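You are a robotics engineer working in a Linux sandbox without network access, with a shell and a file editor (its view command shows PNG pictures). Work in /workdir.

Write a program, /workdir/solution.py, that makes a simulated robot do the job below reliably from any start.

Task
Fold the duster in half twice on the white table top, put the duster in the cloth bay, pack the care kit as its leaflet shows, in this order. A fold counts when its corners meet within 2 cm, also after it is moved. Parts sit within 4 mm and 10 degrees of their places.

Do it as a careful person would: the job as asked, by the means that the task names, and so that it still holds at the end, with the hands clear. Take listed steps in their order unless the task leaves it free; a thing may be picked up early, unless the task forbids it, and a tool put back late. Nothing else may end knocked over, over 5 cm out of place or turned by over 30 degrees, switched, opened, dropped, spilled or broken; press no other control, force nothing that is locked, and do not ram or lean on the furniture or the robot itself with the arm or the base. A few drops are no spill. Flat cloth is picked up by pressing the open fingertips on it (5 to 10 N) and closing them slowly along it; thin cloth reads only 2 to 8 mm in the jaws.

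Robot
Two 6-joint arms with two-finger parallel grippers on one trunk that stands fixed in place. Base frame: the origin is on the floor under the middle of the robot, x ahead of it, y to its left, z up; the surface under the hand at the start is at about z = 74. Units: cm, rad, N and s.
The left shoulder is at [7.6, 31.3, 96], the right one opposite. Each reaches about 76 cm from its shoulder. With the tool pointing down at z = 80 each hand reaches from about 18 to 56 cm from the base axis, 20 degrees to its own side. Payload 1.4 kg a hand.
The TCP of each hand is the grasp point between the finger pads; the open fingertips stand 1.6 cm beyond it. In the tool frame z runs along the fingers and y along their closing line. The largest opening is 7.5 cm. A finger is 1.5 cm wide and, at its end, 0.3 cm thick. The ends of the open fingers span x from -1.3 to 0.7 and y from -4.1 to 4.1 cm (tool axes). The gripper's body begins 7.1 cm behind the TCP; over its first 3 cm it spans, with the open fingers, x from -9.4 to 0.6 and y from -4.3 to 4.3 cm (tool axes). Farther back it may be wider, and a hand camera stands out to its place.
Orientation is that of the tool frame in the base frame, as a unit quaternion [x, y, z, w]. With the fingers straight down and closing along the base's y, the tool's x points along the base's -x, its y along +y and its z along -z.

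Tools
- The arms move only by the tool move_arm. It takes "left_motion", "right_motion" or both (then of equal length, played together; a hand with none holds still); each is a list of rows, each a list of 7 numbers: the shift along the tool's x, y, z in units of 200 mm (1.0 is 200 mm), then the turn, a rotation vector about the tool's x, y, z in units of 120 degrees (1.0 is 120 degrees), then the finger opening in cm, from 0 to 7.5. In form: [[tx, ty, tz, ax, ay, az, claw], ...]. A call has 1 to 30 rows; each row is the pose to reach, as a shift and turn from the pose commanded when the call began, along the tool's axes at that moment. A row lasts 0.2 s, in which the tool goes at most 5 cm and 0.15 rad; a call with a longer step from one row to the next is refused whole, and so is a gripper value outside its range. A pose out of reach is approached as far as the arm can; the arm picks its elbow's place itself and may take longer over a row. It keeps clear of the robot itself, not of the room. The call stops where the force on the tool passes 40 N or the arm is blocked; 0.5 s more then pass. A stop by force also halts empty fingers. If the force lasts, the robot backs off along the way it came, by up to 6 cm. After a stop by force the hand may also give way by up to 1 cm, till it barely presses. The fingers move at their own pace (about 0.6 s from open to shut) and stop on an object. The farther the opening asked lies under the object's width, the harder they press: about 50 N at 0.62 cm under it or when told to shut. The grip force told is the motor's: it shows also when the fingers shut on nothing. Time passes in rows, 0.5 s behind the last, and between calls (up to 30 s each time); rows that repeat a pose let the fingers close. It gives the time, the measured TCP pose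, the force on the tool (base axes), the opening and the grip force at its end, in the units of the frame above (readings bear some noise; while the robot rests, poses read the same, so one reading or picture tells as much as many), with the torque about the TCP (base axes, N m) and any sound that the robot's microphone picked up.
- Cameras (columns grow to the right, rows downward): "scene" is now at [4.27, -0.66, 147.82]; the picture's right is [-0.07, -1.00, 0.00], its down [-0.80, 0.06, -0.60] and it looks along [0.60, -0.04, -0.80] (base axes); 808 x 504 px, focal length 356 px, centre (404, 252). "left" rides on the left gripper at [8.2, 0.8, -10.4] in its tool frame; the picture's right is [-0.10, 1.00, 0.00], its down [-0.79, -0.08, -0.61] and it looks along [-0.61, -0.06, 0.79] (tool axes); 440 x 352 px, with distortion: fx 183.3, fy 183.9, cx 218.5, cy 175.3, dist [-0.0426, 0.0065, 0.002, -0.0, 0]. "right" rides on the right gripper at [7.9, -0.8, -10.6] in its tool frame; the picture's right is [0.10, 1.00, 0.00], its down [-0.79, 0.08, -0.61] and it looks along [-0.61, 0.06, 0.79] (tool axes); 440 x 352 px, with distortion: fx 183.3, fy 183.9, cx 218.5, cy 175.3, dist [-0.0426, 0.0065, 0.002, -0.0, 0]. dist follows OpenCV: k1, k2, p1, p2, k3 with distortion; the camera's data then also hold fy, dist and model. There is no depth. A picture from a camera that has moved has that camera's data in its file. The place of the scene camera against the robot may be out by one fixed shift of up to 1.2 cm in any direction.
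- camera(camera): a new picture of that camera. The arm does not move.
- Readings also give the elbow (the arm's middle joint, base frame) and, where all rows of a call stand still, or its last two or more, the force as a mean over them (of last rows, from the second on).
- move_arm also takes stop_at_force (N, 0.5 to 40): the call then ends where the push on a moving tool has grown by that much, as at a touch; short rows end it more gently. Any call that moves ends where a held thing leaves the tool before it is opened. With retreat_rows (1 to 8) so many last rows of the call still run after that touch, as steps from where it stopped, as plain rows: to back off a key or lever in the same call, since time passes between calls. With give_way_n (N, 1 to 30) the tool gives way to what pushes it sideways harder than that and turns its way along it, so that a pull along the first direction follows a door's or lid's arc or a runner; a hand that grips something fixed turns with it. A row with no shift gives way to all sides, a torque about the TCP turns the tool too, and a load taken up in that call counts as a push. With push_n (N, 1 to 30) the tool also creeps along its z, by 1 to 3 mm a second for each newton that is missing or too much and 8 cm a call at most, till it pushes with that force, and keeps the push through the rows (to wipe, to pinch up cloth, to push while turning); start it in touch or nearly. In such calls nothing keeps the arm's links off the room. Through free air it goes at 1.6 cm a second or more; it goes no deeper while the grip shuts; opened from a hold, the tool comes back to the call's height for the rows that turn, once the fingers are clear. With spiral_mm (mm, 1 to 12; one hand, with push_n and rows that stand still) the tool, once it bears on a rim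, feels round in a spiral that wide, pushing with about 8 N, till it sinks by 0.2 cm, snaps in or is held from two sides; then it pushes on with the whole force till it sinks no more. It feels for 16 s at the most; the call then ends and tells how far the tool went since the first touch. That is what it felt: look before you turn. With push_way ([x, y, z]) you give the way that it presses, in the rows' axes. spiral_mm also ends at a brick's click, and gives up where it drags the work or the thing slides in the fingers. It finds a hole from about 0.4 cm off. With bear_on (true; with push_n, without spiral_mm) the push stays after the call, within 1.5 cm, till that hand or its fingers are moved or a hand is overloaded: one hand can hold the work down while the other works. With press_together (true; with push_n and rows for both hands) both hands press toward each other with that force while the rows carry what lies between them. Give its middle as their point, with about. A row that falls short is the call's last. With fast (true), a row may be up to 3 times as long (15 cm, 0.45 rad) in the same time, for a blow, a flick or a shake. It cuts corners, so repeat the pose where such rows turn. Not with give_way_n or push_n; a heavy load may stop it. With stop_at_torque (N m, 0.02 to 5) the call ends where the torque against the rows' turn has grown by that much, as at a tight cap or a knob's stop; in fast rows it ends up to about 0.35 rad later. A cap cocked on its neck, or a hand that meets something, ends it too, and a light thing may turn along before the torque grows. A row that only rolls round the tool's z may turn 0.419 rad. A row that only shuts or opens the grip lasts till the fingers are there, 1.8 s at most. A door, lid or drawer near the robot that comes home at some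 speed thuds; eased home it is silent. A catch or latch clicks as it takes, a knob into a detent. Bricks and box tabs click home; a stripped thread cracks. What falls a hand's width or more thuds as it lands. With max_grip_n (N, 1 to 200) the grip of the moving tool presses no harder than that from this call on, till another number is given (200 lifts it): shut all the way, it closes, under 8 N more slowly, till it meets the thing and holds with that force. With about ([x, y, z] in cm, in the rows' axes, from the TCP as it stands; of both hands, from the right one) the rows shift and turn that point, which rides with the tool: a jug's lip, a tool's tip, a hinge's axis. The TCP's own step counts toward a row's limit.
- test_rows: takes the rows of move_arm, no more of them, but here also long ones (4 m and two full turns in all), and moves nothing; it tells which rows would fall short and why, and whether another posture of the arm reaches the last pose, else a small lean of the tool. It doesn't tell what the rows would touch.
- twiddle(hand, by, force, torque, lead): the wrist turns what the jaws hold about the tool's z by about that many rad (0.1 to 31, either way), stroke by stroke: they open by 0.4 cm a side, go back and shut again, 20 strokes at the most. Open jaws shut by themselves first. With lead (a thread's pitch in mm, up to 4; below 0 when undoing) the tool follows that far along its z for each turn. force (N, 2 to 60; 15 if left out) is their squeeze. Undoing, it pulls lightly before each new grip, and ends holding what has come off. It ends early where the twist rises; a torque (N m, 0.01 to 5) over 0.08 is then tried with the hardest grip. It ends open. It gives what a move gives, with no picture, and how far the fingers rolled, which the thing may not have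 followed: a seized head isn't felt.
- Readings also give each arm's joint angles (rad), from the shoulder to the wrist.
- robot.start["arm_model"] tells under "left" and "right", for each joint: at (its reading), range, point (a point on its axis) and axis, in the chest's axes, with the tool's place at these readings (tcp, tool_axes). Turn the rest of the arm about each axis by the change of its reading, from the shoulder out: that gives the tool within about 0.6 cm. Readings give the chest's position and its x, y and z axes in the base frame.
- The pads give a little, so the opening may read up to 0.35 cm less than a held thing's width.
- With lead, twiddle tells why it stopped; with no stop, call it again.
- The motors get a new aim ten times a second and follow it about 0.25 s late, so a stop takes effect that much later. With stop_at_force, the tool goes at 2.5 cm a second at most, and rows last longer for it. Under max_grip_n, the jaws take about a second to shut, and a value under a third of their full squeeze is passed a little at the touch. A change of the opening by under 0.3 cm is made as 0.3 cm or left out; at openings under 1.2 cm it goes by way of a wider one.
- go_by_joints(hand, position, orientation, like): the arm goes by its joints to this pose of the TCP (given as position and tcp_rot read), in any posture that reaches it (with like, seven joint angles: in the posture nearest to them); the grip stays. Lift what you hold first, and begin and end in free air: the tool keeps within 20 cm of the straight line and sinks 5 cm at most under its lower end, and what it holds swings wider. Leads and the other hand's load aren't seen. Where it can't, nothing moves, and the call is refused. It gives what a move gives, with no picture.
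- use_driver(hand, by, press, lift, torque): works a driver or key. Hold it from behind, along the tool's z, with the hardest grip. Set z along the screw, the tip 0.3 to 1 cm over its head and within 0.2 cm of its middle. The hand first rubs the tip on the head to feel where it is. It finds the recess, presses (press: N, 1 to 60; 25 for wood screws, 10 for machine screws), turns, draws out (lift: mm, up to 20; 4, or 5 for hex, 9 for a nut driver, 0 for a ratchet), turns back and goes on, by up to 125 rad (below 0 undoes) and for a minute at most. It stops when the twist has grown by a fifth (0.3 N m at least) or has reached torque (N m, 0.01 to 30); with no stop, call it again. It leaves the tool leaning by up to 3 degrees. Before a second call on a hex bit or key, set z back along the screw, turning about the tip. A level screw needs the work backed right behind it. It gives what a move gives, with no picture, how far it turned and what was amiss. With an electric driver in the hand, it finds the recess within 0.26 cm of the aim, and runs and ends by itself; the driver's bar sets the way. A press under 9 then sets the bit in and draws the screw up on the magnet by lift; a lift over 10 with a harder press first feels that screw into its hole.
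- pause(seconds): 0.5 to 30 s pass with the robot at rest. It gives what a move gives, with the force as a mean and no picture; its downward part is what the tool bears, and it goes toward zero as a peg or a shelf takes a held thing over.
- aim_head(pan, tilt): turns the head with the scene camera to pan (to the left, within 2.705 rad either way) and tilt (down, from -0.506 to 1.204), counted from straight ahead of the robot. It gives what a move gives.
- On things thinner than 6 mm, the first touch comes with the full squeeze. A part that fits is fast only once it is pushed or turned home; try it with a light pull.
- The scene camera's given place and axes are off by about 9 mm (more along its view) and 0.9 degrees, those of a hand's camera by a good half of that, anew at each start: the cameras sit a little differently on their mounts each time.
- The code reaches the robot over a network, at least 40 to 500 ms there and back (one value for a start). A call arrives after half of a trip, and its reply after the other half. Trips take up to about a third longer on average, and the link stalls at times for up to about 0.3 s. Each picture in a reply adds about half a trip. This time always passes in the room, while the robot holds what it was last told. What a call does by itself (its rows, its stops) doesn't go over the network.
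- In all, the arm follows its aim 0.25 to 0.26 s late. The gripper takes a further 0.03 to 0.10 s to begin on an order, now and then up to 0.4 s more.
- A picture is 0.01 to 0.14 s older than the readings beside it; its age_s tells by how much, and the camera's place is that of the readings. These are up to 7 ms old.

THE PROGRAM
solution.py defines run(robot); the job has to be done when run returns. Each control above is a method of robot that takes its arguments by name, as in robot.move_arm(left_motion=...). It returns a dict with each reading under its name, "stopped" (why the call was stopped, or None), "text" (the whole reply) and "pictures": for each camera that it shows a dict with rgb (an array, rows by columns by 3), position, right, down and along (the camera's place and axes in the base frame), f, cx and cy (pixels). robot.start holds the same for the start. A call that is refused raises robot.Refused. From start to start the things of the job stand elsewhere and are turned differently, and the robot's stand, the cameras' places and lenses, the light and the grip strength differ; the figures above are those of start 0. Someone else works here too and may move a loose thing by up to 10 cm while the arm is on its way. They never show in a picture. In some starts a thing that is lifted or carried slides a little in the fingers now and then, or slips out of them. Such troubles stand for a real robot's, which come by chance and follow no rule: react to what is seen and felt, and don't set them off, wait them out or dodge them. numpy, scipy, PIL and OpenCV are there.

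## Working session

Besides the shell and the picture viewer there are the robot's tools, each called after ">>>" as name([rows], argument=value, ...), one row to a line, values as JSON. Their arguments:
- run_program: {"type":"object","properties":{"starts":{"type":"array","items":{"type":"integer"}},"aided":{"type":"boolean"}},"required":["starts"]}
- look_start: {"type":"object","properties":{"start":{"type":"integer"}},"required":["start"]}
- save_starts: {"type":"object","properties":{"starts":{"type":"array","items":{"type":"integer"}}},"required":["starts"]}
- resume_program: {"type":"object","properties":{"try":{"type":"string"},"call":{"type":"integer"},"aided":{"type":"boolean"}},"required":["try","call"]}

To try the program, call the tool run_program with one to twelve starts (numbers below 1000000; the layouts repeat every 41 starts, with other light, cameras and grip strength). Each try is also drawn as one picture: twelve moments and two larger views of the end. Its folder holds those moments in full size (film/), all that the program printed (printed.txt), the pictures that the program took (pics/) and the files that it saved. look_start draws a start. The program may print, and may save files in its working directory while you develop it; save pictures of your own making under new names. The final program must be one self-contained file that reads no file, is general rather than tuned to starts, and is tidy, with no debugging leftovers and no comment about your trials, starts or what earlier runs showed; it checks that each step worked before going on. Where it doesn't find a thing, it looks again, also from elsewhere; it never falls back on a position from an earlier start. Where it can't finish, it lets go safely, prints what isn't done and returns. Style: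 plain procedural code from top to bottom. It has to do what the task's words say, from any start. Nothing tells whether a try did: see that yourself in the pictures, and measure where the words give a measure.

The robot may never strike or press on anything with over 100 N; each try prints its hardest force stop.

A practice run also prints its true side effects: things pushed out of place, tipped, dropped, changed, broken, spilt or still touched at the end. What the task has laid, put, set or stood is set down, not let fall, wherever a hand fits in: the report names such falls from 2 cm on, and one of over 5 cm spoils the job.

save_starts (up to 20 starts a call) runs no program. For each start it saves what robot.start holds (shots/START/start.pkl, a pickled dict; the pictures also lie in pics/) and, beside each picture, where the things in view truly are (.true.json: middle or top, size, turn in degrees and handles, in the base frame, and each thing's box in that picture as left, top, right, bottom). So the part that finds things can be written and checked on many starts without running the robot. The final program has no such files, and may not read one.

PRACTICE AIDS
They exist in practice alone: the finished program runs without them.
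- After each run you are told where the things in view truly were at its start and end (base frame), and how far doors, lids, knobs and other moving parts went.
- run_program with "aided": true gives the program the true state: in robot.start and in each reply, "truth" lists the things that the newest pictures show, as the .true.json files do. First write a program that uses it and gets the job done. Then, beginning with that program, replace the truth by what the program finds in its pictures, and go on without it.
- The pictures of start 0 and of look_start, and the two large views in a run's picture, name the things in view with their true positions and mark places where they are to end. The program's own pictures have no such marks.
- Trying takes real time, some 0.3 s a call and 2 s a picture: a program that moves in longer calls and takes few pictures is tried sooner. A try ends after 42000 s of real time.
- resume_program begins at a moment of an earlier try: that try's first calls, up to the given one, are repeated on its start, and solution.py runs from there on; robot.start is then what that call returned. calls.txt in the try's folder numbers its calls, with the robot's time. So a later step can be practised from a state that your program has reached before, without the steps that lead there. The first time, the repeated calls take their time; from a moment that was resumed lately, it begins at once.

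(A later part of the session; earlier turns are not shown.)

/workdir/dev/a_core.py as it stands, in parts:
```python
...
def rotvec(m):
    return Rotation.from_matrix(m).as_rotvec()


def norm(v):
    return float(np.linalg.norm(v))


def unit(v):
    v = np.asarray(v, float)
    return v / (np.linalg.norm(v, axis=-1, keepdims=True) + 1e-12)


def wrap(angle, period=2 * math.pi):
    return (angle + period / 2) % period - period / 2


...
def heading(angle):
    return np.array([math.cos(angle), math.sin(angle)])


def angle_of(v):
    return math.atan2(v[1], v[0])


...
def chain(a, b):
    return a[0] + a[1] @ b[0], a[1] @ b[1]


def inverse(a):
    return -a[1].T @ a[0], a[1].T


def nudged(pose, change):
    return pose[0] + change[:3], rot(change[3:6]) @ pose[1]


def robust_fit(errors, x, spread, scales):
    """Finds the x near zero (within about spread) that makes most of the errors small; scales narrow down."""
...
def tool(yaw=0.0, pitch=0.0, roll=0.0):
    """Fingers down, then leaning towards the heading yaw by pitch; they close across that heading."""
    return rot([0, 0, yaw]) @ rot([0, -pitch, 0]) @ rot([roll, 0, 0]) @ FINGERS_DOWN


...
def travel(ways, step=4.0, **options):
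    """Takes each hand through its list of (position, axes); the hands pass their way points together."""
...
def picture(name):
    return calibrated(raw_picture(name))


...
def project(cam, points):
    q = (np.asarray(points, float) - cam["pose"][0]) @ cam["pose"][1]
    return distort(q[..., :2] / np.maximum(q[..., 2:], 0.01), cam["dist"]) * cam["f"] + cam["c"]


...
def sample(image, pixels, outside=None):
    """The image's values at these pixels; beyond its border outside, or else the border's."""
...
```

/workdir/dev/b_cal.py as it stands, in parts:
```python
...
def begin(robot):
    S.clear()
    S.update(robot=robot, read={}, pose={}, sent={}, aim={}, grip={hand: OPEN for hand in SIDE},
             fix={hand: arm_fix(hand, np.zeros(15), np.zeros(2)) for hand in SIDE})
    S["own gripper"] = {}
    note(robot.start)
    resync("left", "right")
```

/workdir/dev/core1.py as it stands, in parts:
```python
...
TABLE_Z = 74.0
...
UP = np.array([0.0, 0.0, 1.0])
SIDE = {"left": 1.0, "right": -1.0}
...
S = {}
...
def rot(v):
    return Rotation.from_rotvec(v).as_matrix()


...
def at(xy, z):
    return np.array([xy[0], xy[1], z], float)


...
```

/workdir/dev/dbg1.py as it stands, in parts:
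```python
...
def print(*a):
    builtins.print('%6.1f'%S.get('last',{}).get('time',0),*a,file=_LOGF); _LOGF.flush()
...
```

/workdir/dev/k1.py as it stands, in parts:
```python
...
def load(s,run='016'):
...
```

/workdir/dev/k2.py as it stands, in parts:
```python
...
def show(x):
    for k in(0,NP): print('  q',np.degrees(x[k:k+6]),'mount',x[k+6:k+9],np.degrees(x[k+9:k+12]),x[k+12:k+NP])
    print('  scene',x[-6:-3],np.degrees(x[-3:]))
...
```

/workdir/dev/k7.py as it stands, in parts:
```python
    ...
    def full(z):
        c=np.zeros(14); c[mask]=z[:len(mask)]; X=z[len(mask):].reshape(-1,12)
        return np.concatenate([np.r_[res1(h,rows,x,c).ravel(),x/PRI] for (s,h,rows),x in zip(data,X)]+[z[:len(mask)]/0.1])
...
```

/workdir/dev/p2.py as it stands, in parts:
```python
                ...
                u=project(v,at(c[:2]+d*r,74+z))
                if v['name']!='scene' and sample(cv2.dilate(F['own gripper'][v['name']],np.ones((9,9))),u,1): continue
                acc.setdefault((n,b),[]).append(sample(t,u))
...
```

View /tmp/m.png

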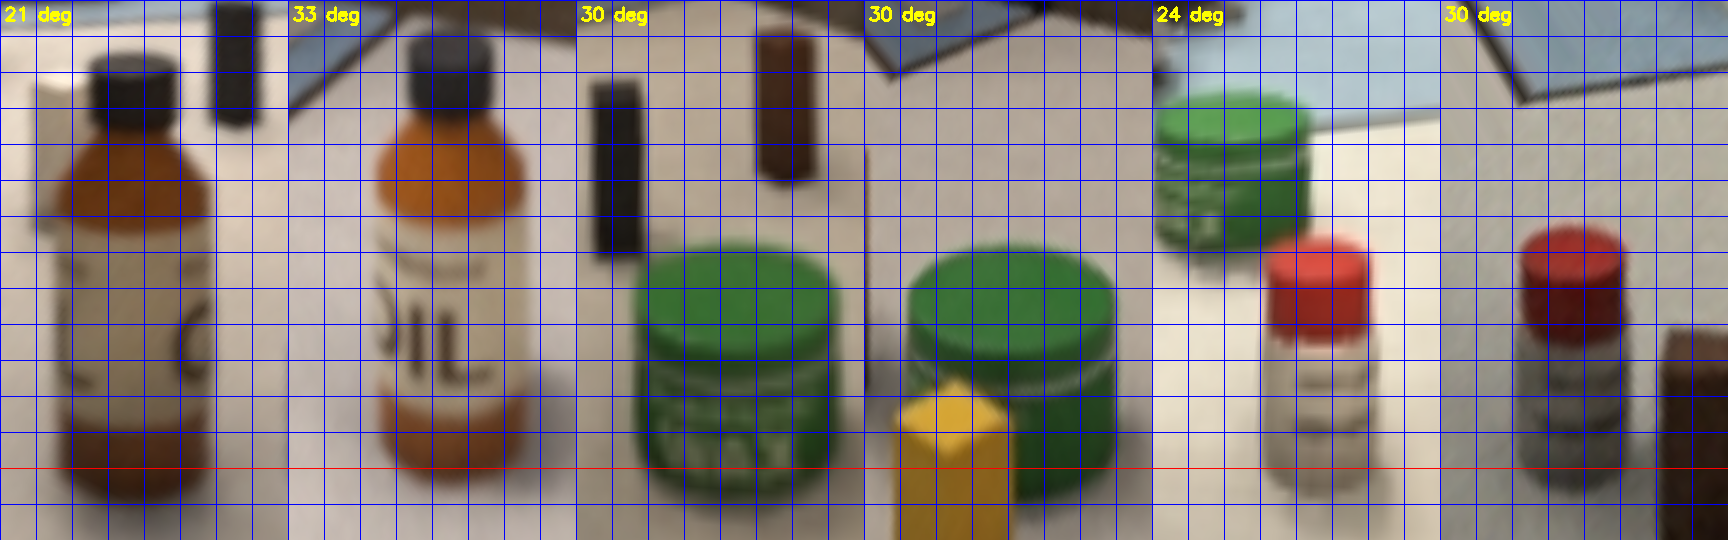

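```bash
cd /workdir/dev; cat > c_see.py <<'E'


# ---------------------------------------------------------------- shapes

# Colours against the table's white: log red/green, log green/blue and log brightness, then their tolerances.
COLOURS = {"red": (0.95, 0.05, -0.9, 0.25, 0.12, 0.6), "green": (-0.52, 0.45, -0.9, 0.2, 0.18, 0.6),
           "amber": (0.46, 0.52, -1.0, 0.11, 0.14, 0.5), "cork": (0.245, 0.375, -0.45, 0.06, 0.08, 0.5),
           "brown": (0.29, 0.19, -1.15, 0.09, 0.08, 0.4), "black": (0.0, -0.03, -1.35, 0.07, 0.08, 0.35),
           "yellow": (0.19, 0.87, -0.5, 0.08, 0.2, 0.6), "cream": (0.07, 0.15, -0.5, 0.07, 0.09, 0.5),
           "white": (0.0, 0.025, -0.15, 0.06, 0.06, 0.55), "foam": (-0.15, 0.08, -1.2, 0.1, 0.1, 0.45),
           "card": (0.3, 0.35, -0.6, 0.1, 0.12, 0.6)}

# Along a finger: z, the x of its back and its thickness, in tool axes.
FINGER = [(1.6, -0.9, 0.25), (0.0, -2.0, 0.45), (-1.0, -2.6, 0.65), (-2.0, -3.3, 1.1), (-3.0, -4.0, 1.55),
          (-4.0, -4.7, 1.95), (-5.0, -5.5, 2.3), (-6.0, -6.3, 2.7), (-7.0, -7.0, 3.0)]


def shape_of(size, is_round, edges, skin):
    """edges: (point, direction, normal, other normal, is a crease); skin: (point, normal, colour)."""
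    return {"size": np.array(size), "round": is_round, "edges": [np.array(column) for column in zip(*edges)],
            "skin": [np.array(column) for column in zip(*skin)]}


def box_shape(size, colour):
    half, axes, edges, skin = np.array(size) / 2, np.eye(3), [], []
    for i, j, k in ((0, 1, 2), (1, 2, 0), (2, 0, 1)):
        count = max(3, round(size[i] * 1.2))
        for a in (1, -1):
            for b in (1, -1):
                edges += [(half * (a * axes[j] + b * axes[k] + t * axes[i]), axes[i], a * axes[j], b * axes[k], True)
                          for t in np.linspace(-1, 1, 2 * count + 1)[1::2] * 0.9]
                skin += [(half * (a * axes[i] + 0.45 * b * axes[j] + t * axes[k]), a * axes[i], colour)
                         for t in (-0.5, 0.5)]
    return shape_of(size, False, edges, skin)


def round_shape(sections):
    """A body of revolution from (lower z, its radius, upper z, its radius, colour), bottom first."""
    height, width, edges, skin = sections[-1][2], 2 * max(section[1] for section in sections), [], []
    for n in range(24):
        out, before, after = (at(heading((n + d) * math.pi / 12), 0) for d in (0, -0.5, 0.5))
        for k, (z0, r0, z1, r1, colour) in enumerate(sections):
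            low, high = out * r0 + UP * (z0 - height / 2), out * r1 + UP * (z1 - height / 2)
            slope = UP * (r0 - r1) / (z1 - z0)
            count = max(2, round((z1 - z0) * 1.2))
            edges += [(low + (high - low) * t, unit(high - low), before + slope, after + slope, False)
                      for t in np.linspace(0, 1, 2 * count + 1)[1::2]]
            if k == 0 or colour != sections[k - 1][4]:
                edges.append((low, np.cross(UP, out), out, -UP if k == 0 else out, True))
            if n % 3 == 0:
                skin.append(((low + high) / 2, unit(out + slope), colour))
        edges.append((high, np.cross(UP, out), out, UP, True))
        if n % 4 == 0:
            skin.append((high - out * r1 / 2, UP, colour))
    return shape_of((width, width, height), True, edges, skin)


# The kit's parts in the leaflet's order, with the frame at their middle and z along their upright axis.
PARTS = {"pot": round_shape([(0, 1.6, 3.9, 1.6, "white"), (4.0, 1.47, 5.8, 1.47, "red")]),
         "tin": round_shape([(0, 2.87, 4.6, 2.9, "green")]),
         "bottle": round_shape([(0, 2.17, 2.0, 2.17, "amber"), (2.0, 2.18, 7.3, 2.18, "cream"),
                                (7.3, 2.25, 9.6, 1.05, "amber"), (9.65, 1.22, 11.2, 1.22, "black")]),
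         "cork": box_shape((5.7, 2.7, 7.5), "cork"),
         **{colour: box_shape((1.9, 1.9, 6.0), colour) for colour in ("black", "brown", "yellow", "white")}}
STICKS = ("black", "brown", "yellow", "white")

# The caddy, with its frame on the table under its middle and x towards the cloth bay.
FOAM_Z, RIM_Z, FLOOR_Z = 3.05, 3.4, 0.4
CADDY_HALF, BAY_X, BAY_HALF = np.array([17.35, 11.0]), 6.35, 10.6
ROUND_POCKETS = {"bottle": (-8.7, 6.8, 2.3), "tin": (-8.7, 0.0, 3.0), "pot": (-8.7, -6.8, 1.7)}
FRONT_ROW_X, STICK_POCKETS_Y, LABEL_X = -14.93, (9.15, 5.45, -5.45, -9.15), -16.69


def caddy_shape():
    edges, skin = [], []

    def outline(x, y, half_x, half_y, z, spacing, sides=(0, 1, 2, 3)):
        for side in sides:
            out = at(heading(side * math.pi / 2), 0)
            along = np.cross(UP, out)
            count = max(2, round(2 * (half_x if side % 2 else half_y) / spacing))
            for t in np.linspace(-1, 1, 2 * count + 1)[1::2] * 0.92:
                edges.append(([x, y, z] + (out + t * along) * [half_x, half_y, 0], along, UP, UP, True))

    for x, y, radius in ROUND_POCKETS.values():
        for out in (at(heading(n * math.pi / 12), 0) for n in range(24)):
            edges.append(([x, y, FOAM_Z] + out * radius, np.cross(UP, out), UP, UP, True))
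    outline(FRONT_ROW_X, 0, 1.41, 2.96, FOAM_Z, 0.7)
    for y in STICK_POCKETS_Y:
        outline(FRONT_ROW_X, y, 1.01, 1.01, FOAM_Z, 0.65)
        outline(LABEL_X, y, 0.55, 1.33, FOAM_Z, 0.65, (0, 1, 3))
    outline(BAY_X, 0, 11.0, 11.0, RIM_Z, 1.3, (0, 1, 3))
    outline(BAY_X, 0, BAY_HALF, BAY_HALF, RIM_Z, 1.3)
    outline(-11.0, 0, 6.35, 11.0, FOAM_Z, 1.1, (1, 2, 3))
    for y in np.linspace(-10, 10, 7):
        skin += [([x, y, FOAM_Z], UP, "foam") for x in (-5.2, -12.3, -13.2)]
        skin += [([x, y, RIM_Z], UP, "card") for x in (-3.5, 6.0, 16.0)]
    return shape_of((34.7, 22.0, RIM_Z), False, edges, skin)


CADDY = caddy_shape()


def finger_points(opening, side):
    return np.array([[x, side * (opening / 2 + y), z] for z, back, thick in FINGER
                     for x in np.linspace(0.7, back, 4) for y in (0, thick)])


# ---------------------------------------------------------------- seeing things

def studied(cam):
    """Adds to a picture what the searches need: what its own gripper hides, its colours and its edges."""
    rgb, hidden = cam["rgb"], np.zeros(cam["rgb"].shape[:2], np.uint8)
    if cam["name"] in SIDE:
        mounted = dict(cam, pose=S["fix"][cam["name"]]["mount"])
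        below = int(project(mounted, [0.7, 0, -5.5])[1])
        hidden[below:] = S["own gripper"][cam["name"]][below:]
        for side in (1, -1):
            cv2.fillPoly(hidden, [cv2.convexHull(np.int32(project(mounted, finger_points(cam["gap"], side)) + 0.5))], 1)
        hidden = cv2.dilate(hidden, np.ones((7, 7), np.uint8))
    table = np.stack(np.meshgrid(np.arange(20.0, 75, 1.5), np.arange(-65.0, 45, 1.5), TABLE_Z), -1).reshape(-1, 3)
    seen = sample(rgb * (1 - hidden[..., None]), project(cam, table), 0).astype(float)
    seen = seen[(seen.min(1) > 0.68 * seen.max(1)) & (seen.min(1) > 0.6 * np.percentile(seen.min(1), 99))]
    logs = np.log((rgb + 6.0) / ((np.median(seen, 0) if len(seen) > 8 else np.full(3, 165.0)) + 6)).astype(np.float32)
    root = np.sqrt(rgb.astype(np.float32) + 4)
    soft = cv2.GaussianBlur(root, (0, 0), 0.9)
    across, down = cv2.Sobel(soft, -1, 1, 0, scale=1 / 8), cv2.Sobel(soft, -1, 0, 1, scale=1 / 8)
    return dict(cam, free=1 - hidden, root=root, likeness={},
                tones=np.dstack([logs[..., 0] - logs[..., 1], logs[..., 1] - logs[..., 2], logs.mean(2)]),
                slopes=np.dstack([(across ** 2).sum(2), (across * down).sum(2), (down ** 2).sum(2)]))


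def look(name):
    return studied(picture(name))


def likeness(view, colour):
    """For each pixel, from 0 to 1, how well it has this colour."""
    if colour not in view["likeness"]:
        centre, tolerance = np.float32(COLOURS[colour]).reshape(2, 3)
        view["likeness"][colour] = np.exp(-0.5 * (((view["tones"] - centre) / tolerance) ** 2).sum(2))
    return view["likeness"][colour]


def edges_seen(shape, view, places, R):
    """For the shape at each of the places: its edge points, their pixels and normals, and which of them show."""
    points, directions, normals, others, crease = shape["edges"]
    points = places[:, None] + points @ R.T
    to_camera = view["pose"][0] - points
    first, second = ((to_camera * (n @ R.T)).sum(-1) > 0 for n in (normals, others))
    pixels = project(view, points)
    along = unit(project(view, points + 0.05 * directions @ R.T) - pixels)
    shows = ((first != second) | (first & crease)) & (sample(view["free"], pixels, 0) > 0)
    return points, pixels, along[..., ::-1] * [-1, 1], shows


def support(shape, views, places, R):
    """For each of the places, from 0 to 1, how well the pictures show the shape's edges and colours there."""
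    sums = np.zeros((4, len(places)))
    for view in views:
        _, pixels, normals, shows = edges_seen(shape, view, places, R)
        slopes, nx, ny = sample(view["slopes"], pixels), normals[..., 0], normals[..., 1]
        square = slopes[..., 0] * nx * nx + 2 * slopes[..., 1] * nx * ny + slopes[..., 2] * ny * ny
        total = slopes[..., 0] + slopes[..., 2]
        sums[:2] += [(shows * (square / (total + 0.015)) ** 3).sum(1), shows.sum(1)]
        points, normals, colours = shape["skin"]
        points = places[:, None] + points @ R.T
        pixels = project(view, points)
        shows = ((unit(view["pose"][0] - points) * (normals @ R.T)).sum(-1) > 0.2) & (sample(view["free"], pixels, 0) > 0)
        for colour in set(colours):
            some = colours == colour
            sums[2] += (sample(likeness(view, colour), pixels[:, some]) * shows[:, some]).sum(1)
        sums[3] += shows.sum(1)
    return sums[0] / (sums[1] + 5) * np.minimum(1, sums[2] / (sums[3] + 1) / 0.5)


def nearest_edges(view, pixels, normals, reach):
    """Looks along each normal for the picture's edge; gives its pixel and whether there is one."""
    steps = np.arange(-reach - 1, reach + 1.01, 0.5)
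    lines = pixels[:, None] + steps[:, None] * normals[:, None]
    profile = sum(sample(view["root"], lines + k * normals[:, None, ::-1] * [1, -1]) for k in (-1, 0, 1)) / 3
    slope, steps = np.linalg.norm(profile[:, 2:] - profile[:, :-2], axis=2), steps[1:-1]
    peaks = (slope[:, 1:-1] >= slope[:, 2:]) & (slope[:, 1:-1] >= slope[:, :-2])
    best = np.argmax(peaks * np.sqrt(slope[:, 1:-1]) * np.exp(-0.5 * (steps[1:-1] / reach) ** 2), 1) + 1
    before, top, after = (slope[np.arange(len(best)), best + k] for k in (-1, 0, 1))
    offset = steps[best] + 0.25 * np.clip((before - after) / np.minimum(before - 2 * top + after, -1e-6), -1, 1)
    return pixels + offset[:, None] * normals, (top > 0.15) & peaks.any(1)


def fit_pose(shape, views, pose, spread, reaches=(5, 3, 2, 1.5)):
    """Shifts and turns the pose, by about spread (x, y, z and three turns), till the shape's edges fit."""
    change = np.zeros(6)
    for reach in reaches:
        p, R = nudged(pose, change)
        targets = []
        for view in views:
            _, pixels, normals, shows = (a[0] for a in edges_seen(shape, view, p[None], R))
            if shows.sum() > 5:
                found, good = nearest_edges(view, pixels[shows], normals[shows], reach)
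                targets.append((view, shape["edges"][0][shows][good], found[good], normals[shows][good]))

        def errors(x):
            place, axes = nudged(pose, x)
            return np.concatenate([((project(view, place + points @ axes.T) - found) * normals).sum(1)
                                   for view, points, found, normals in targets])

        if targets:
            change = robust_fit(errors, change, np.maximum(spread, 1e-5), (reach / 3,))
    return nudged(pose, change)


def grid(low, high, step):
    return np.stack(np.meshgrid(*(np.arange(a, b + 1e-6, step) for a, b in zip(low, high))), -1).reshape(-1, 2)


def best_pose(shape, views, spots, z, turns):
    """Tries the shape at these spots in each of the turns and polishes the best. Gives its support and pose."""
    places = np.column_stack([spots, np.full(len(spots), z)])
    scores = np.array([support(shape, views, places, R) for R in turns])
    best = (0.0, None)
    for index in np.argsort(-scores, axis=None)[:4]:
        turn, place = divmod(index, len(spots))
        upright = shape["round"] and turns[turn][2, 2] > 0.5
        p, R = fit_pose(shape, views, (places[place], turns[turn]), [1, 1, 0, 0, 0, 0 if upright else 0.3], (3, 2, 1.5))
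        best = max(best, (float(support(shape, views, p[None], R)[0]), (p, R)), key=lambda pair: pair[0])
    return best


def stances(name, fallen):
    """The ways in which a part can rest on the table: the height of its middle, and its axes at all headings."""
    shape = PARTS[name]
    if not fallen:
        period = math.pi if name == "cork" else math.pi / 2
        yaws = [0.0] if shape["round"] else np.arange(0, period, math.pi / 10)
        return [(shape["size"][2] / 2, [rot([0, 0, yaw]) for yaw in yaws])]
    yaws = np.arange(0, 2 * math.pi if shape["round"] else math.pi, math.pi / 12)
    return [(shape["size"][down] / 2, [rot([0, 0, yaw]) @ rot(math.pi / 2 * np.eye(3)[1 - down]) for yaw in yaws])
            for down in ((0, 1) if name == "cork" else (0,))]


def likely_spots(name, views, spots, z, count):
    """The spots over which, at height z, the pictures most show the part's own colour and not a wide patch of it."""
    colour = {"pot": "red", "tin": "green", "bottle": "amber"}.get(name, name)
    votes, seen = np.zeros(len(spots)), np.ones(len(spots))
    for view in views:
        like = likeness(view, colour)
        if name == "white":
            light = view["tones"][..., 2]
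            around = cv2.medianBlur(np.uint8(np.clip(128 + 100 * light, 0, 255)), 31) / np.float32(100) - 1.28
            like = like * cv2.GaussianBlur(np.minimum(np.abs(light - around), 0.15), (0, 0), 2)
        like = like - 0.8 * cv2.blur(like, (41, 41))
        for height in z:
            pixels = project(view, np.column_stack([spots, np.full(len(spots), height)]))
            free = sample(view["free"], pixels, 0)
            votes += free * sample(like, pixels)
            seen += free
    return spots[np.argsort(-votes / seen)[:count]]


def find_part(name, views, spots, fallen=False):
    """The best pose of the part at one of the spots, with its support."""
    best = (0.0, None)
    for half, turns in stances(name, fallen):
        heights = [half] if fallen else {"pot": [4.6, 5.6], "bottle": [1.0, 8.3]}.get(name, [0.4 * half, half, 1.9 * half])
        count = (500 if name == "white" else 120) * (2 if fallen else 1)
        tried = likely_spots(name, views, spots, TABLE_Z + np.array(heights), count)
        best = max(best, best_pose(PARTS[name], views, tried, TABLE_Z + half, turns), key=lambda pair: pair[0])
    return best


def find_caddy(views):
    """The caddy's pose and its support; its dark foam and its card bay tell where to try it."""
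    spots = grid((18, -75), (80, 20), 1.5)
    points, _, colours = CADDY["skin"]
    best = (-1.0, None, None)
    for yaw in np.arange(-0.6, 0.61, 0.1):
        places = np.column_stack([spots, np.full(len(spots), TABLE_Z)])[:, None] + points @ rot([0, 0, yaw]).T
        votes = sum(sample(likeness(view, colour), project(view, places[:, colours == colour]), 0).sum(1)
                    for view in views for colour in set(colours))
        best = max(best, (votes.max(), spots[votes.argmax()], yaw), key=lambda entry: entry[0])
    _, spot, yaw = best
    return best_pose(CADDY, views, grid(spot - 2.4, spot + 2.4, 0.4), TABLE_Z,
                     [rot([0, 0, yaw + turn]) for turn in np.arange(-0.12, 0.121, 0.03)])
E
cat > p3.py <<'E'
for f in('a_core','b_cal','c_see'): exec(open(f+'.py').read())
import pickle,time
np.set_printoptions(suppress=True,precision=2,linewidth=200)
TN={'pot':'touch up pot','tin':'green beeswax tin','bottle':'worktop oil bottle','cork':'cork block',**{c:c+' filler stick' for c in STICKS}}
def perr(n,pose,T):
    t=T[TN[n]]; e=pose[0]-t['centre']; yaw=0 if PARTS[n]['round'] else np.degrees(wrap(angle_of(pose[1][:,0])-np.radians(t['yaw']),math.pi if n=='cork' else math.pi/2))
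    return '%s %.1f,%.1f,%.0f'%(n[:3],e[0],e[1],yaw)
if __name__=='__main__':
  for s in (3,7,12,18,20,22):
    F,V=pickle.load(open(f'/tmp/views{s}.pkl','rb')); S.update(F); T={}
    for v in V: T.update(v['truth'])
    W=[studied(v) for v in V if v['tag']=='survey']; spots=grid((17,-20),(90,62),0.5)
    for lab,vs in(('scene',W[:1]),('all',W[:1]+W[1::2])):
        t0=time.time(); out=[]
        for n in PARTS:
            sc,pose=find_part(n,vs,spots); out.append(perr(n,pose,T)+' [%.2f]'%sc)
        print(s,lab,' | '.join(out),round(time.time()-t0,1))
    for vs in(W[:1],W[::2]):
        t0=time.time(); sc,pose=find_caddy(vs); print('   caddy',round(sc,2),pose[0]-T['care kit caddy']['centre'],np.degrees(rotvec(pose[1])),round(time.time()-t0,1))
E
time python p3.py
```

```text
3 scene pot 0.4,0.3,0 [0.76] | tin 0.5,0.3,0 [0.74] | bot 0.5,0.3,0 [0.66] | cor 0.4,0.2,-0 [0.80] | bla 0.4,0.3,-2 [0.65] | bro 0.6,0.3,11 [0.66] | yel 0.4,0.2,5 [0.56] | whi 0.5,0.2,0 [0.50] 0.3
3 all pot 0.4,0.3,0 [0.79] | tin 0.7,0.5,0 [0.73] | bot 0.5,-0.5,0 [0.16] | cor 0.5,0.5,0 [0.82] | bla 0.6,0.5,4 [0.71] | bro 0.8,0.5,5 [0.70] | yel 0.3,0.3,1 [0.66] | whi 0.6,0.4,3 [0.53] 1.7
   caddy 0.86 [ 0.49  0.19 -1.7 ] [ 0.   -0.   -0.05] 0.2
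   caddy 0.85 [ 0.43  0.12 -1.7 ] [-0.    0.   -0.06] 1.5
7 scene pot -0.1,0.2,0 [0.72] | tin -0.2,0.1,0 [0.84] | bot -0.6,-0.4,0 [0.25] | cor -0.1,0.2,-0 [0.71] | bla -0.0,0.2,2 [0.71] | bro -0.1,0.2,-3 [0.68] | yel -0.2,0.1,-3 [0.61] | whi -0.0,0.3,1 [0.49] 0.3
7 all pot -0.1,0.1,0 [0.74] | tin -0.2,0.2,0 [0.75] | bot 0.4,-0.8,0 [0.12] | cor 0.1,0.2,0 [0.74] | bla -0.0,0.1,-1 [0.80] | bro -0.0,0.2,-1 [0.77] | yel -0.1,0.1,-0 [0.73] | whi -0.1,0.2,1 [0.49] 1.6
   caddy 0.66 [-0.01  0.13 -1.7 ] [-0.   -0.   -0.13] 0.2
   caddy 0.8 [ 0.03 -0.02 -1.7 ] [-0.    0.   -0.05] 1.5
12 scene pot 1.0,-0.0,0 [0.75] | tin 1.0,0.0,0 [0.82] | bot 0.8,-0.1,0 [0.73] | cor 1.0,0.0,-1 [0.71] | bla 0.8,0.0,-6 [0.70] | bro 0.8,-0.0,2 [0.72] | yel 0.9,-0.0,-2 [0.39] | whi 0.9,0.0,-4 [0.56] 0.3
12 all pot 1.0,0.3,0 [0.54] | tin 0.9,0.2,0 [0.71] | bot -0.4,0.3,0 [0.22] | cor 1.0,0.2,3 [0.70] | bla 1.0,-0.0,-2 [0.58] | bro 1.1,0.1,1 [0.59] | yel 0.9,-0.1,-2 [0.51] | whi 0.9,0.0,-0 [0.60] 1.7
   caddy 0.85 [ 0.98  0.29 -1.7 ] [ 0.    0.   -0.16] 0.2
   caddy 0.85 [ 0.93  0.23 -1.7 ] [ 0.   0.  -0.1] 1.6
18 scene pot 0.1,-0.4,0 [0.80] | tin 0.2,-0.3,0 [0.83] | bot -1.2,-1.1,0 [0.23] | cor 0.2,-0.3,-0 [0.79] | bla 0.1,-0.3,0 [0.71] | bro 0.1,-0.3,-0 [0.50] | yel 0.2,-0.3,1 [0.63] | whi -1.0,-1.8,-1 [0.52] 0.3
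18 all pot 0.3,-0.2,0 [0.79] | tin 0.3,-0.1,0 [0.87] | bot 0.1,-0.2,0 [0.67] | cor 0.3,-0.3,0 [0.81] | bla 0.3,-0.2,0 [0.85] | bro 0.2,-0.2,-1 [0.73] | yel 0.4,-0.1,2 [0.74] | whi 0.2,-0.2,-1 [0.66] 1.6
   caddy 0.89 [ 0.18 -0.42 -1.7 ] [-0.    0.   -0.09] 0.2
   caddy 0.89 [ 0.14 -0.4  -1.7 ] [-0.   -0.    0.01] 1.5
20 scene pot -0.1,-0.1,0 [0.81] | tin -0.2,-0.1,0 [0.67] | bot -0.0,-0.1,0 [0.57] | cor -0.2,-0.2,-1 [0.79] | bla -0.0,-0.1,8 [0.76] | bro -0.0,-0.1,6 [0.79] | yel -0.0,-0.0,3 [0.59] | whi -0.1,-0.1,1 [0.65] 0.3
20 all pot 0.1,0.1,0 [0.82] | tin -0.2,-0.1,0 [0.63] | bot -1.0,1.1,0 [0.10] | cor -0.1,-0.1,-0 [0.81] | bla -0.1,-0.1,2 [0.83] | bro 0.2,-0.0,1 [0.81] | yel 0.0,-0.1,8 [0.64] | whi -0.1,-0.1,0 [0.60] 1.6
   caddy 0.88 [-0.04 -0.03 -1.7 ] [0. 0. 0.] 0.2
   caddy 0.86 [-0.08  0.02 -1.7 ] [ 0.   -0.    0.23] 1.5
22 scene pot 0.3,0.0,0 [0.75] | tin 0.3,-0.0,0 [0.82] | bot 0.3,0.1,0 [0.37] | cor 0.3,-0.0,1 [0.80] | bla 0.3,0.1,5 [0.73] | bro 0.4,0.0,-5 [0.60] | yel 0.4,0.1,-2 [0.62] | whi 25.7,-30.8,33 [0.46] 0.3
22 all pot 0.3,0.0,0 [0.73] | tin 0.3,0.1,0 [0.85] | bot 1.2,-0.6,0 [0.10] | cor 0.4,0.1,-1 [0.83] | bla 0.5,0.1,2 [0.79] | bro 0.4,0.1,-2 [0.66] | yel 0.3,0.0,-0 [0.77] | whi 0.5,0.1,5 [0.49] 1.7
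   caddy 0.86 [ 0.39  0.1  -1.7 ] [-0.   0.  -0.1] 0.2
   caddy 0.87 [ 0.27  0.09 -1.7 ] [-0.    0.   -0.28] 1.5
real	0m23.866s
user	0m23.704s
sys	0m0.284s
```

```bash
cd /workdir/dev; python - <<'E'
s=open('c_see.py').read()
s=s.replace('"bottle": [1.0, 8.3]}','"bottle": [6.3, 7.3]}').replace('count = (500 if name == "white" else 120)','count = (500 if name in ("white", "bottle") else 120)')
open('c_see.py','w').write(s)
E
python p3.py | grep -v caddy | cut -c1-100; cat > p4.py <<'E'
import pickle,json,numpy as np,cv2
ims=[]
for s in (1,2,4,6,9,10,11,13,14,16,17,19):
    d=pickle.load(open(f'../shots/{s}/start.pkl','rb')); im=d['pictures']['scene']['rgb']; im=cv2.resize(im,None,fx=.75,fy=.75,interpolation=cv2.INTER_AREA).copy()
    cv2.putText(im,str(s),(5,20),0,.7,(255,0,0),2); ims.append(im)
cv2.imwrite('/tmp/m.png',np.vstack([np.hstack(ims[i:i+3]) for i in range(0,12,3)])[:,:,::-1])
for s in range(31):
    T=json.load(open(f'../shots/{s}/pics/000_scene.true.json'))['things']; D={t['name']:t for t in T}; tb=np.array(D['white table top']['top'])
    print(s,tb[:2],[(n,(np.array(t['centre'])-tb).round(0)[:2].tolist(),t.get('yaw')) for n,t in D.items() if 'leaf' in n or 'caddy' in n or 'card' in n],end=';  ')
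E
python p4.py
```

```text
3 scene pot 0.4,0.3,0 [0.76] | tin 0.5,0.3,0 [0.74] | bot 0.5,0.3,0 [0.66] | cor 0.4,0.2,-0 [0.80] |
3 all pot 0.4,0.3,0 [0.79] | tin 0.7,0.5,0 [0.73] | bot 0.9,0.7,0 [0.48] | cor 0.5,0.5,0 [0.82] | bl
7 scene pot -0.1,0.2,0 [0.72] | tin -0.2,0.1,0 [0.84] | bot -0.2,0.1,0 [0.40] | cor -0.1,0.2,-0 [0.7
7 all pot -0.1,0.1,0 [0.74] | tin -0.2,0.2,0 [0.75] | bot 0.2,-0.3,0 [0.24] | cor 0.1,0.2,0 [0.74] |
12 scene pot 1.0,-0.0,0 [0.75] | tin 1.0,0.0,0 [0.82] | bot 0.8,-0.1,0 [0.73] | cor 1.0,0.0,-1 [0.71
12 all pot 1.0,0.3,0 [0.54] | tin 0.9,0.2,0 [0.71] | bot 1.0,0.1,0 [0.63] | cor 1.0,0.2,3 [0.70] | b
18 scene pot 0.1,-0.4,0 [0.80] | tin 0.2,-0.3,0 [0.83] | bot 0.2,-0.3,0 [0.68] | cor 0.2,-0.3,-0 [0.
18 all pot 0.3,-0.2,0 [0.79] | tin 0.3,-0.1,0 [0.87] | bot 0.4,-0.1,0 [0.71] | cor 0.3,-0.3,0 [0.81]
20 scene pot -0.1,-0.1,0 [0.81] | tin -0.2,-0.1,0 [0.67] | bot -0.0,-0.1,0 [0.57] | cor -0.2,-0.2,-1
20 all pot 0.1,0.1,0 [0.82] | tin -0.2,-0.1,0 [0.63] | bot 0.1,0.4,0 [0.30] | cor -0.1,-0.1,-0 [0.81
22 scene pot 0.3,0.0,0 [0.75] | tin 0.3,-0.0,0 [0.82] | bot 0.3,0.1,0 [0.37] | cor 0.3,-0.0,1 [0.80]
22 all pot 0.3,0.0,0 [0.73] | tin 0.3,0.1,0 [0.85] | bot 0.3,0.1,0 [0.69] | cor 0.4,0.1,-1 [0.83] | 
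0 [56. -2.] [('care kit caddy', [-13.0, -32.0], -90.0)];  1 [56. -7.] [('care kit caddy', [-13.0, -32.0], -90.0)];  2 [61. -7.] [('care kit caddy', [-13.0, -32.0], -90.0)];  3 [ 51. -12.] [('care kit caddy', [-13.0, -32.0], -90.0)];  4 [ 51. -17.] [('care kit caddy', [-13.0, -32.0], -90.0)];  5 [ 56. -12.] [('care kit caddy', [-13.0, -32.0], -90.0)];  6 [51. -2.] [('care kit caddy', [-13.0, -32.0], -90.0)];  7 [46. -7.] [('care kit caddy', [-13.0, -32.0], -90.0), ('care kit leaflet', [20.0, -29.0], -98.0)];  8 [ 61. -12.] [('care kit caddy', [-13.0, -32.0], -90.0)];  9 [ 51. -17.] [('care kit caddy', [-13.0, -32.0], -90.0)];  10 [46. -7.] [('care kit caddy', [-13.0, -32.0], -90.0), ('care kit leaflet', [19.0, -30.0], -89.0)];  11 [ 56. -12.] [('care kit caddy', [-13.0, -32.0], -90.0)];  12 [ 51. -17.] [('care kit caddy', [-13.0, -32.0], -90.0), ('care kit leaflet', [19.0, -30.0], -94.0)];  13 [56. -7.] [('care kit caddy', [-13.0, -32.0], -90.0)];  14 [51. -2.] [('care kit caddy', [-13.0, -32.0], -90.0)];  15 [56. -7.] [('care kit caddy', [-13.0, -32.0], -90.0)];  16 [51. -2.] [('care kit caddy', [-13.0, -32.0], -90.0)];  17 [61.  3.] [('care kit caddy', [-13.0, -32.0], -90.0)];  18 [66. -2.] [('care kit caddy', [-13.0, -32.0], -90.0)];  19 [ 51. -12.] [('care kit caddy', [-13.0, -32.0], -90.0)];  20 [61.  3.] [('care kit caddy', [-13.0, -32.0], -90.0)];  21 [ 56. -17.] [('care kit caddy', [-13.0, -32.0], -90.0)];  22 [56. -7.] [('care kit caddy', [-13.0, -32.0], -90.0)];  23 [61.  3.] [('care kit caddy', [-13.0, -32.0], -90.0)];  24 [ 51. -12.] [('care kit caddy', [-13.0, -32.0], -90.0)];  25 [ 46. -12.] [('care kit caddy', [-13.0, -32.0], -90.0), ('care kit leaflet', [18.0, -22.0], -96.0)];  26 [56.  3.] [('care kit caddy', [-13.0, -32.0], -90.0)];  Traceback (most recent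 call last):
  File "/workdir/dev/p4.py", line 8, in <module>
    T=json.load(open(f'../shots/{s}/pics/000_scene.true.json'))['things']; D={t['name']:t for t in T}; tb=np.array(D['white table top']['top'])
                                                                                                                   ~^^^^^^^^^^^^^^^^^^^
KeyError: 'white table top'
```

View /tmp/m.png

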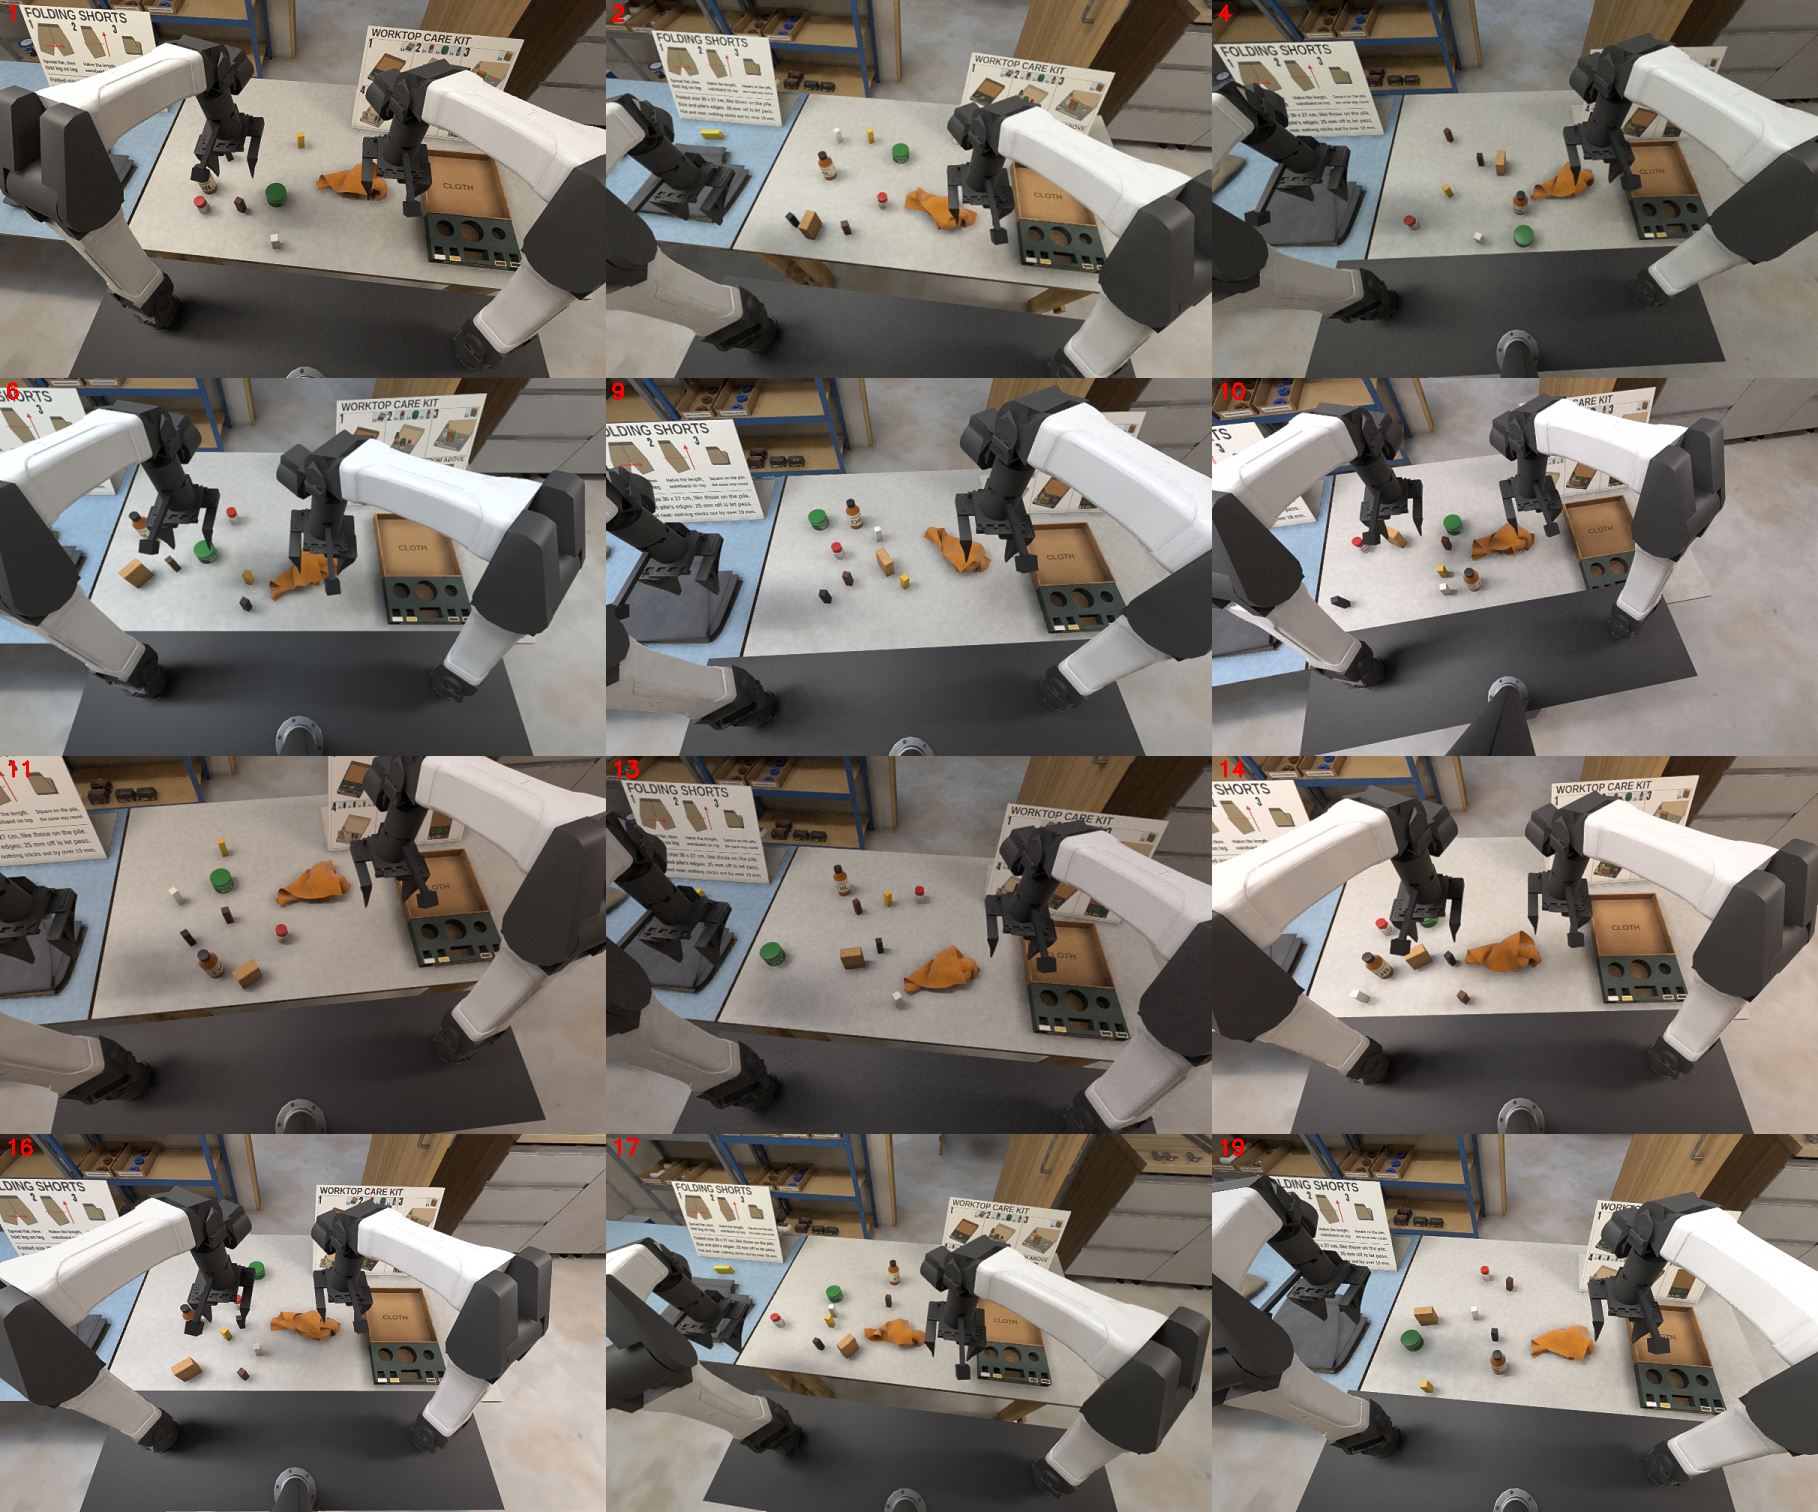

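```bash
cd /workdir/dev; cat > dbg2.py <<'E'


import pickle, builtins
_LOGF=open('log.txt','w')
def print(*a):
    builtins.print('%6.1f'%S.get('last',{}).get('time',0),*a,file=_LOGF); _LOGF.flush()
np.set_printoptions(suppress=True,precision=2,linewidth=200)
d=math.radians
_N=[0]
TN={'pot':'touch up pot','tin':'green beeswax tin','bottle':'worktop oil bottle','cork':'cork block',**{c:c+' filler stick' for c in ("black", "brown", "yellow", "white")}}
def tr():
    t=S.get('truth',{}).get('duster')
    return t and (t['own_corners'],t['lies_open'],t['top_z'])
def keep(cam,tag,pts=(),shapes=(),k=1):
    _N[0]+=1
    im=cv2.resize(cam['rgb'][:,:,::-1],None,fx=k,fy=k,interpolation=cv2.INTER_CUBIC).copy()
    for p in pts:
        u=(project(cam,p)+.5)*k-.5; cv2.drawMarker(im,(int(round(u[0])),int(round(u[1]))),(255,0,0),cv2.MARKER_CROSS,9,1)
    for sh,pose in shapes:
        _,px,_,ok=edges_seen(sh,cam,pose[0][None],pose[1])
        for u in (px[ok]+.5)*k-.5: cv2.circle(im,(int(round(u[0])),int(round(u[1]))),0,(255,255,0),-1)
    cv2.imwrite(f's{_N[0]:03d}_{tag}.png',im if cam['name']=='scene' else im[::-1,::-1])
def snap(name='scene',tag=''):
    c=picture(name); keep(c,name+tag); print('snap',_N[0],name,tag,tr()); return c
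def st(h,tag=''):
    l=S['last']; print(tag,h,'p',S['pose'][h][0],'aim',S['aim'][h][0],'F',l[h+'_ft_force'],'T',l[h+'_wrist_torque'],'gap',l[h+'_finger_gap'],l[h+'_gripper_force'],l['stopped'])
def top(tag='',cam=None,pts=(),k=7,c=None):
    cam=cam or picture('scene'); _N[0]+=1
    c=c if c is not None else S['zone']['middle']
    x1,y1=c[0]+25,c[1]+25
    X,Y=np.meshgrid(x1-np.arange(50*k)/k,y1-np.arange(50*k)/k,indexing='ij')
    im=sample(cam['rgb'],project(cam,np.stack([X,Y,0*X+74.2],-1)))[:,:,::-1].copy()
    t=S['truth'].get('duster')
    if t:
        for i,q in enumerate(t['own_corners']): cv2.putText(im,str(i),(int((y1-q[1])*k)-4,int((x1-q[0])*k)+4),0,0.5,(255,0,0),1)
    for q in pts: cv2.drawMarker(im,(int((y1-q[1])*k),int((x1-q[0])*k)),(0,160,0),cv2.MARKER_CROSS,9,1)
    cv2.imwrite(f's{_N[0]:03d}_{tag}.png',im)
    print('top',_N[0],tag,tr())
    return cam
def dist():
    if not tr(): return
    C=np.array(tr()[0]); print('   dist',[round(norm(C[i]-C[j]),1) for i,j in((0,1),(1,2),(2,3),(3,0),(0,2),(1,3))])
def dump(tag):
    pickle.dump({k:v for k,v in S.items() if k not in('robot','last')},open(f'state_{tag}.pkl','wb'))
E
cat > e8.py <<'E'
def run(robot):
    begin(robot)
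    h='right'
    travel({h:[(np.array([30.,-35,95]),tool(0,0))]})
    def test(p,R):
        ms=[]
        for pp in (at(p,92),p):
            s,t=chain(inverse(S['sent'][h]),(pp,R)); ms.append([float(v) for v in (*s/20,*rotvec(t)/d(120),2.0)])
        return robot.test_rows(right_motion=ms)
    r=test(np.array([18.2,-30.4,79.3]),tool(0,0)); print(r.keys()); print(r['text'])
    r=test(np.array([28.2,-30.4,79.3]),tool(0,0)); print(r['text'])
    out={}
    for x in (18.2,23.2):
      for y in (-25.4,-30.4,-34,-39.5,-45,-48.6):
        for yaw in (0,90,-90):
            for pitch in (-30,-15,0,15,30):
                r=test(np.array([x,y,79.3]),tool(d(yaw),d(pitch))); out[x,y,yaw,pitch]=r['text']
    pickle.dump(out,open('t.pkl','wb'))
E
cat a_core.py b_cal.py c_see.py dbg2.py e8.py > ../solution.py
```

```text
(no output)
```

>>> run_program(starts=[7], aided=true)

```text
start 7: the program ran to its end; ended at 20 s after 183 calls; force stops 0; side effects: none; picture: runs/017_start7/film.png
truly, at the start (base frame, cm): duster middle [38.2, -7.2, 76.0], its own corners [[35.4, -12.6, 74.1], [43.7, -16.1, 74.1], [33.9, -11.5, 77.5], [33.6, 4.1, 74.1]], 21% lying open; white table top top [46.0, -7.0, 74.0], turned -90.0 degrees; cloth bay top [39.5, -39.5, 74.4], turned -90.0 degrees; worktop oil bottle middle [22.2, 23.3, 79.6], turned 63.0 degrees; green beeswax tin middle [23.9, 35.4, 76.3], turned 66.0 degrees; touch up pot middle [40.4, 30.3, 76.9], turned -177.0 degrees; cork block middle [49.1, 24.3, 77.7], turned 154.0 degrees; brown filler stick middle [41.5, 24.4, 77.0], turned 149.0 degrees; white filler stick middle [53.2, 8.3, 77.0], turned -5.0 degrees; black filler stick middle [36.1, 15.5, 77.0], turned 90.0 degrees; yellow filler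 stick middle [22.9, 12.4, 77.0], turned -117.0 degrees; care kit caddy middle [33.1, -39.5, 75.7], turned -90.0 degrees; care kit leaflet middle [66.0, -35.8, 87.3], turned -98.0 degrees
truly, at the end (base frame, cm): duster middle [38.2, -7.2, 76.0], its own corners [[35.4, -12.6, 74.1], [43.7, -16.1, 74.1], [33.9, -11.5, 77.5], [33.6, 4.1, 74.1]], 21% lying open; white table top top [46.0, -7.0, 74.0], turned -90.0 degrees; cloth bay top [39.5, -39.5, 74.4], turned -90.0 degrees; worktop oil bottle middle [22.2, 23.3, 79.6], turned 63.0 degrees; green beeswax tin middle [23.9, 35.4, 76.3], turned 66.0 degrees; touch up pot middle [40.4, 30.3, 76.9], turned -177.0 degrees; cork block middle [49.1, 24.3, 77.7], turned 154.0 degrees; brown filler stick middle [41.5, 24.4, 77.0], turned 149.0 degrees; white filler stick middle [53.2, 8.3, 77.0], turned -5.0 degrees; black filler stick middle [36.1, 15.5, 77.0], turned 90.0 degrees; yellow filler stick middle [22.9, 12.4, 77.0], turned -117.0 degrees; care kit caddy middle [33.1, -39.5, 75.7], turned -90.0 degrees; care kit leaflet middle [66.0, -35.8, 87.3], turned -98.0 degrees
```

```bash
cd /workdir/runs/017_start7; cat log.txt | cut -c1-600; python - <<'E'
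import pickle,re
o=pickle.load(open('t.pkl','rb'))
def c(t):
    if 'short' not in t: return ' ok '
    m=re.findall(r'row (\d): ([^;]*); short by ([\d.]+)',t)
    return ','.join(f"{a}{'B' if 'body' in b else 'P' if 'posture' in b else 'R'}{s}" for a,b,s in m) or t[:30]
for x in (18.2,23.2):
  for y in (-25.4,-30.4,-34,-39.5,-45,-48.6):
    print(x,y,' || '.join(' '.join('%-10s'%c(o[x,y,yaw,p]) for p in (-30,-15,0,15,30)) for yaw in (0,90,-90)))
E
```

```text
   2.0 dict_keys(['stopped', 'text', 'right hand would fall short', 'truth', 'pictures'])
   2.0 right hand would fall short: row 1, 2 (row 1: the arm would meet the robot's body; short by 0.9 cm and 0.0 rad; no clear posture reaches the last pose from here; it does with the tool turned by [-0.367, 0.367, 0.0] rad about the base axes)
   2.0 every row is in reach
18.2 -25.4  ok        2B6.7      2B12.0     1B4.2      1B6.6      || 2B8.4      2B8.4      2B8.3      1B0.4      1B1.1      || 1B0.7      1B0.7      1B0.4      2B12.4     1R1.2     
18.2 -30.4  ok        2B9.5      1B0.9      1B3.7      1B5.2      || 2B12.4     2B12.7     1B0.3      1B0.4      2B12.7     || 2B12.4     2B12.7     1B0.6      1B0.9      1B0.9     
18.2 -34  ok         ok        2B11.5     1B1.5      1B3.4      || 1B0.3      1B0.4      1B0.3      2B12.6     1R0.9      || 2B8.4      2B8.4      2B8.3      2B12.7     1B0.6     
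18.2 -39.5  ok         ok         ok        2B2.5      2B4.9      || 1B0.4      1B0.6      2B12.7     1R1.0      1R2.2      || 2B8.4      2B8.4      2B8.3      2B8.4      2B8.4     
18.2 -45  ok         ok         ok        2B2.4      2B4.9      || 2B7.5      2B7.2      1R1.4      1R2.6      1R3.6      ||  ok         ok         ok        2B2.8      2B5.0     
18.2 -48.6  ok         ok         ok        2B2.4      2B4.6      || 1R0.4      1R1.4      1R2.5      1R3.7      1R4.7      ||  ok         ok         ok         ok        2B1.6     
23.2 -25.4  ok         ok         ok        2B11.4     1B3.0      ||  ok         ok         ok         ok         ok        ||  ok         ok         ok         ok        1R0.3     
23.2 -30.4  ok         ok         ok        1B0.4      1B2.3      ||  ok         ok         ok         ok         ok        ||  ok         ok         ok         ok         ok       
23.2 -34  ok         ok         ok        2B9.4      1B1.0      ||  ok         ok         ok         ok        2R10.6     ||  ok         ok         ok         ok         ok       
23.2 -39.5  ok         ok         ok         ok        2B3.2      ||  ok         ok         ok        2R10.6     1R1.1      ||  ok         ok         ok         ok         ok       
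23.2 -45  ok         ok         ok         ok         ok        ||  ok         ok        1R0.4      1R1.4      1R2.3      ||  ok         ok         ok         ok         ok       
23.2 -48.6  ok         ok         ok         ok         ok        ||  ok        1R0.4      1R1.3      1R2.3      1R3.3      ||  ok         ok         ok         ok         ok       
```

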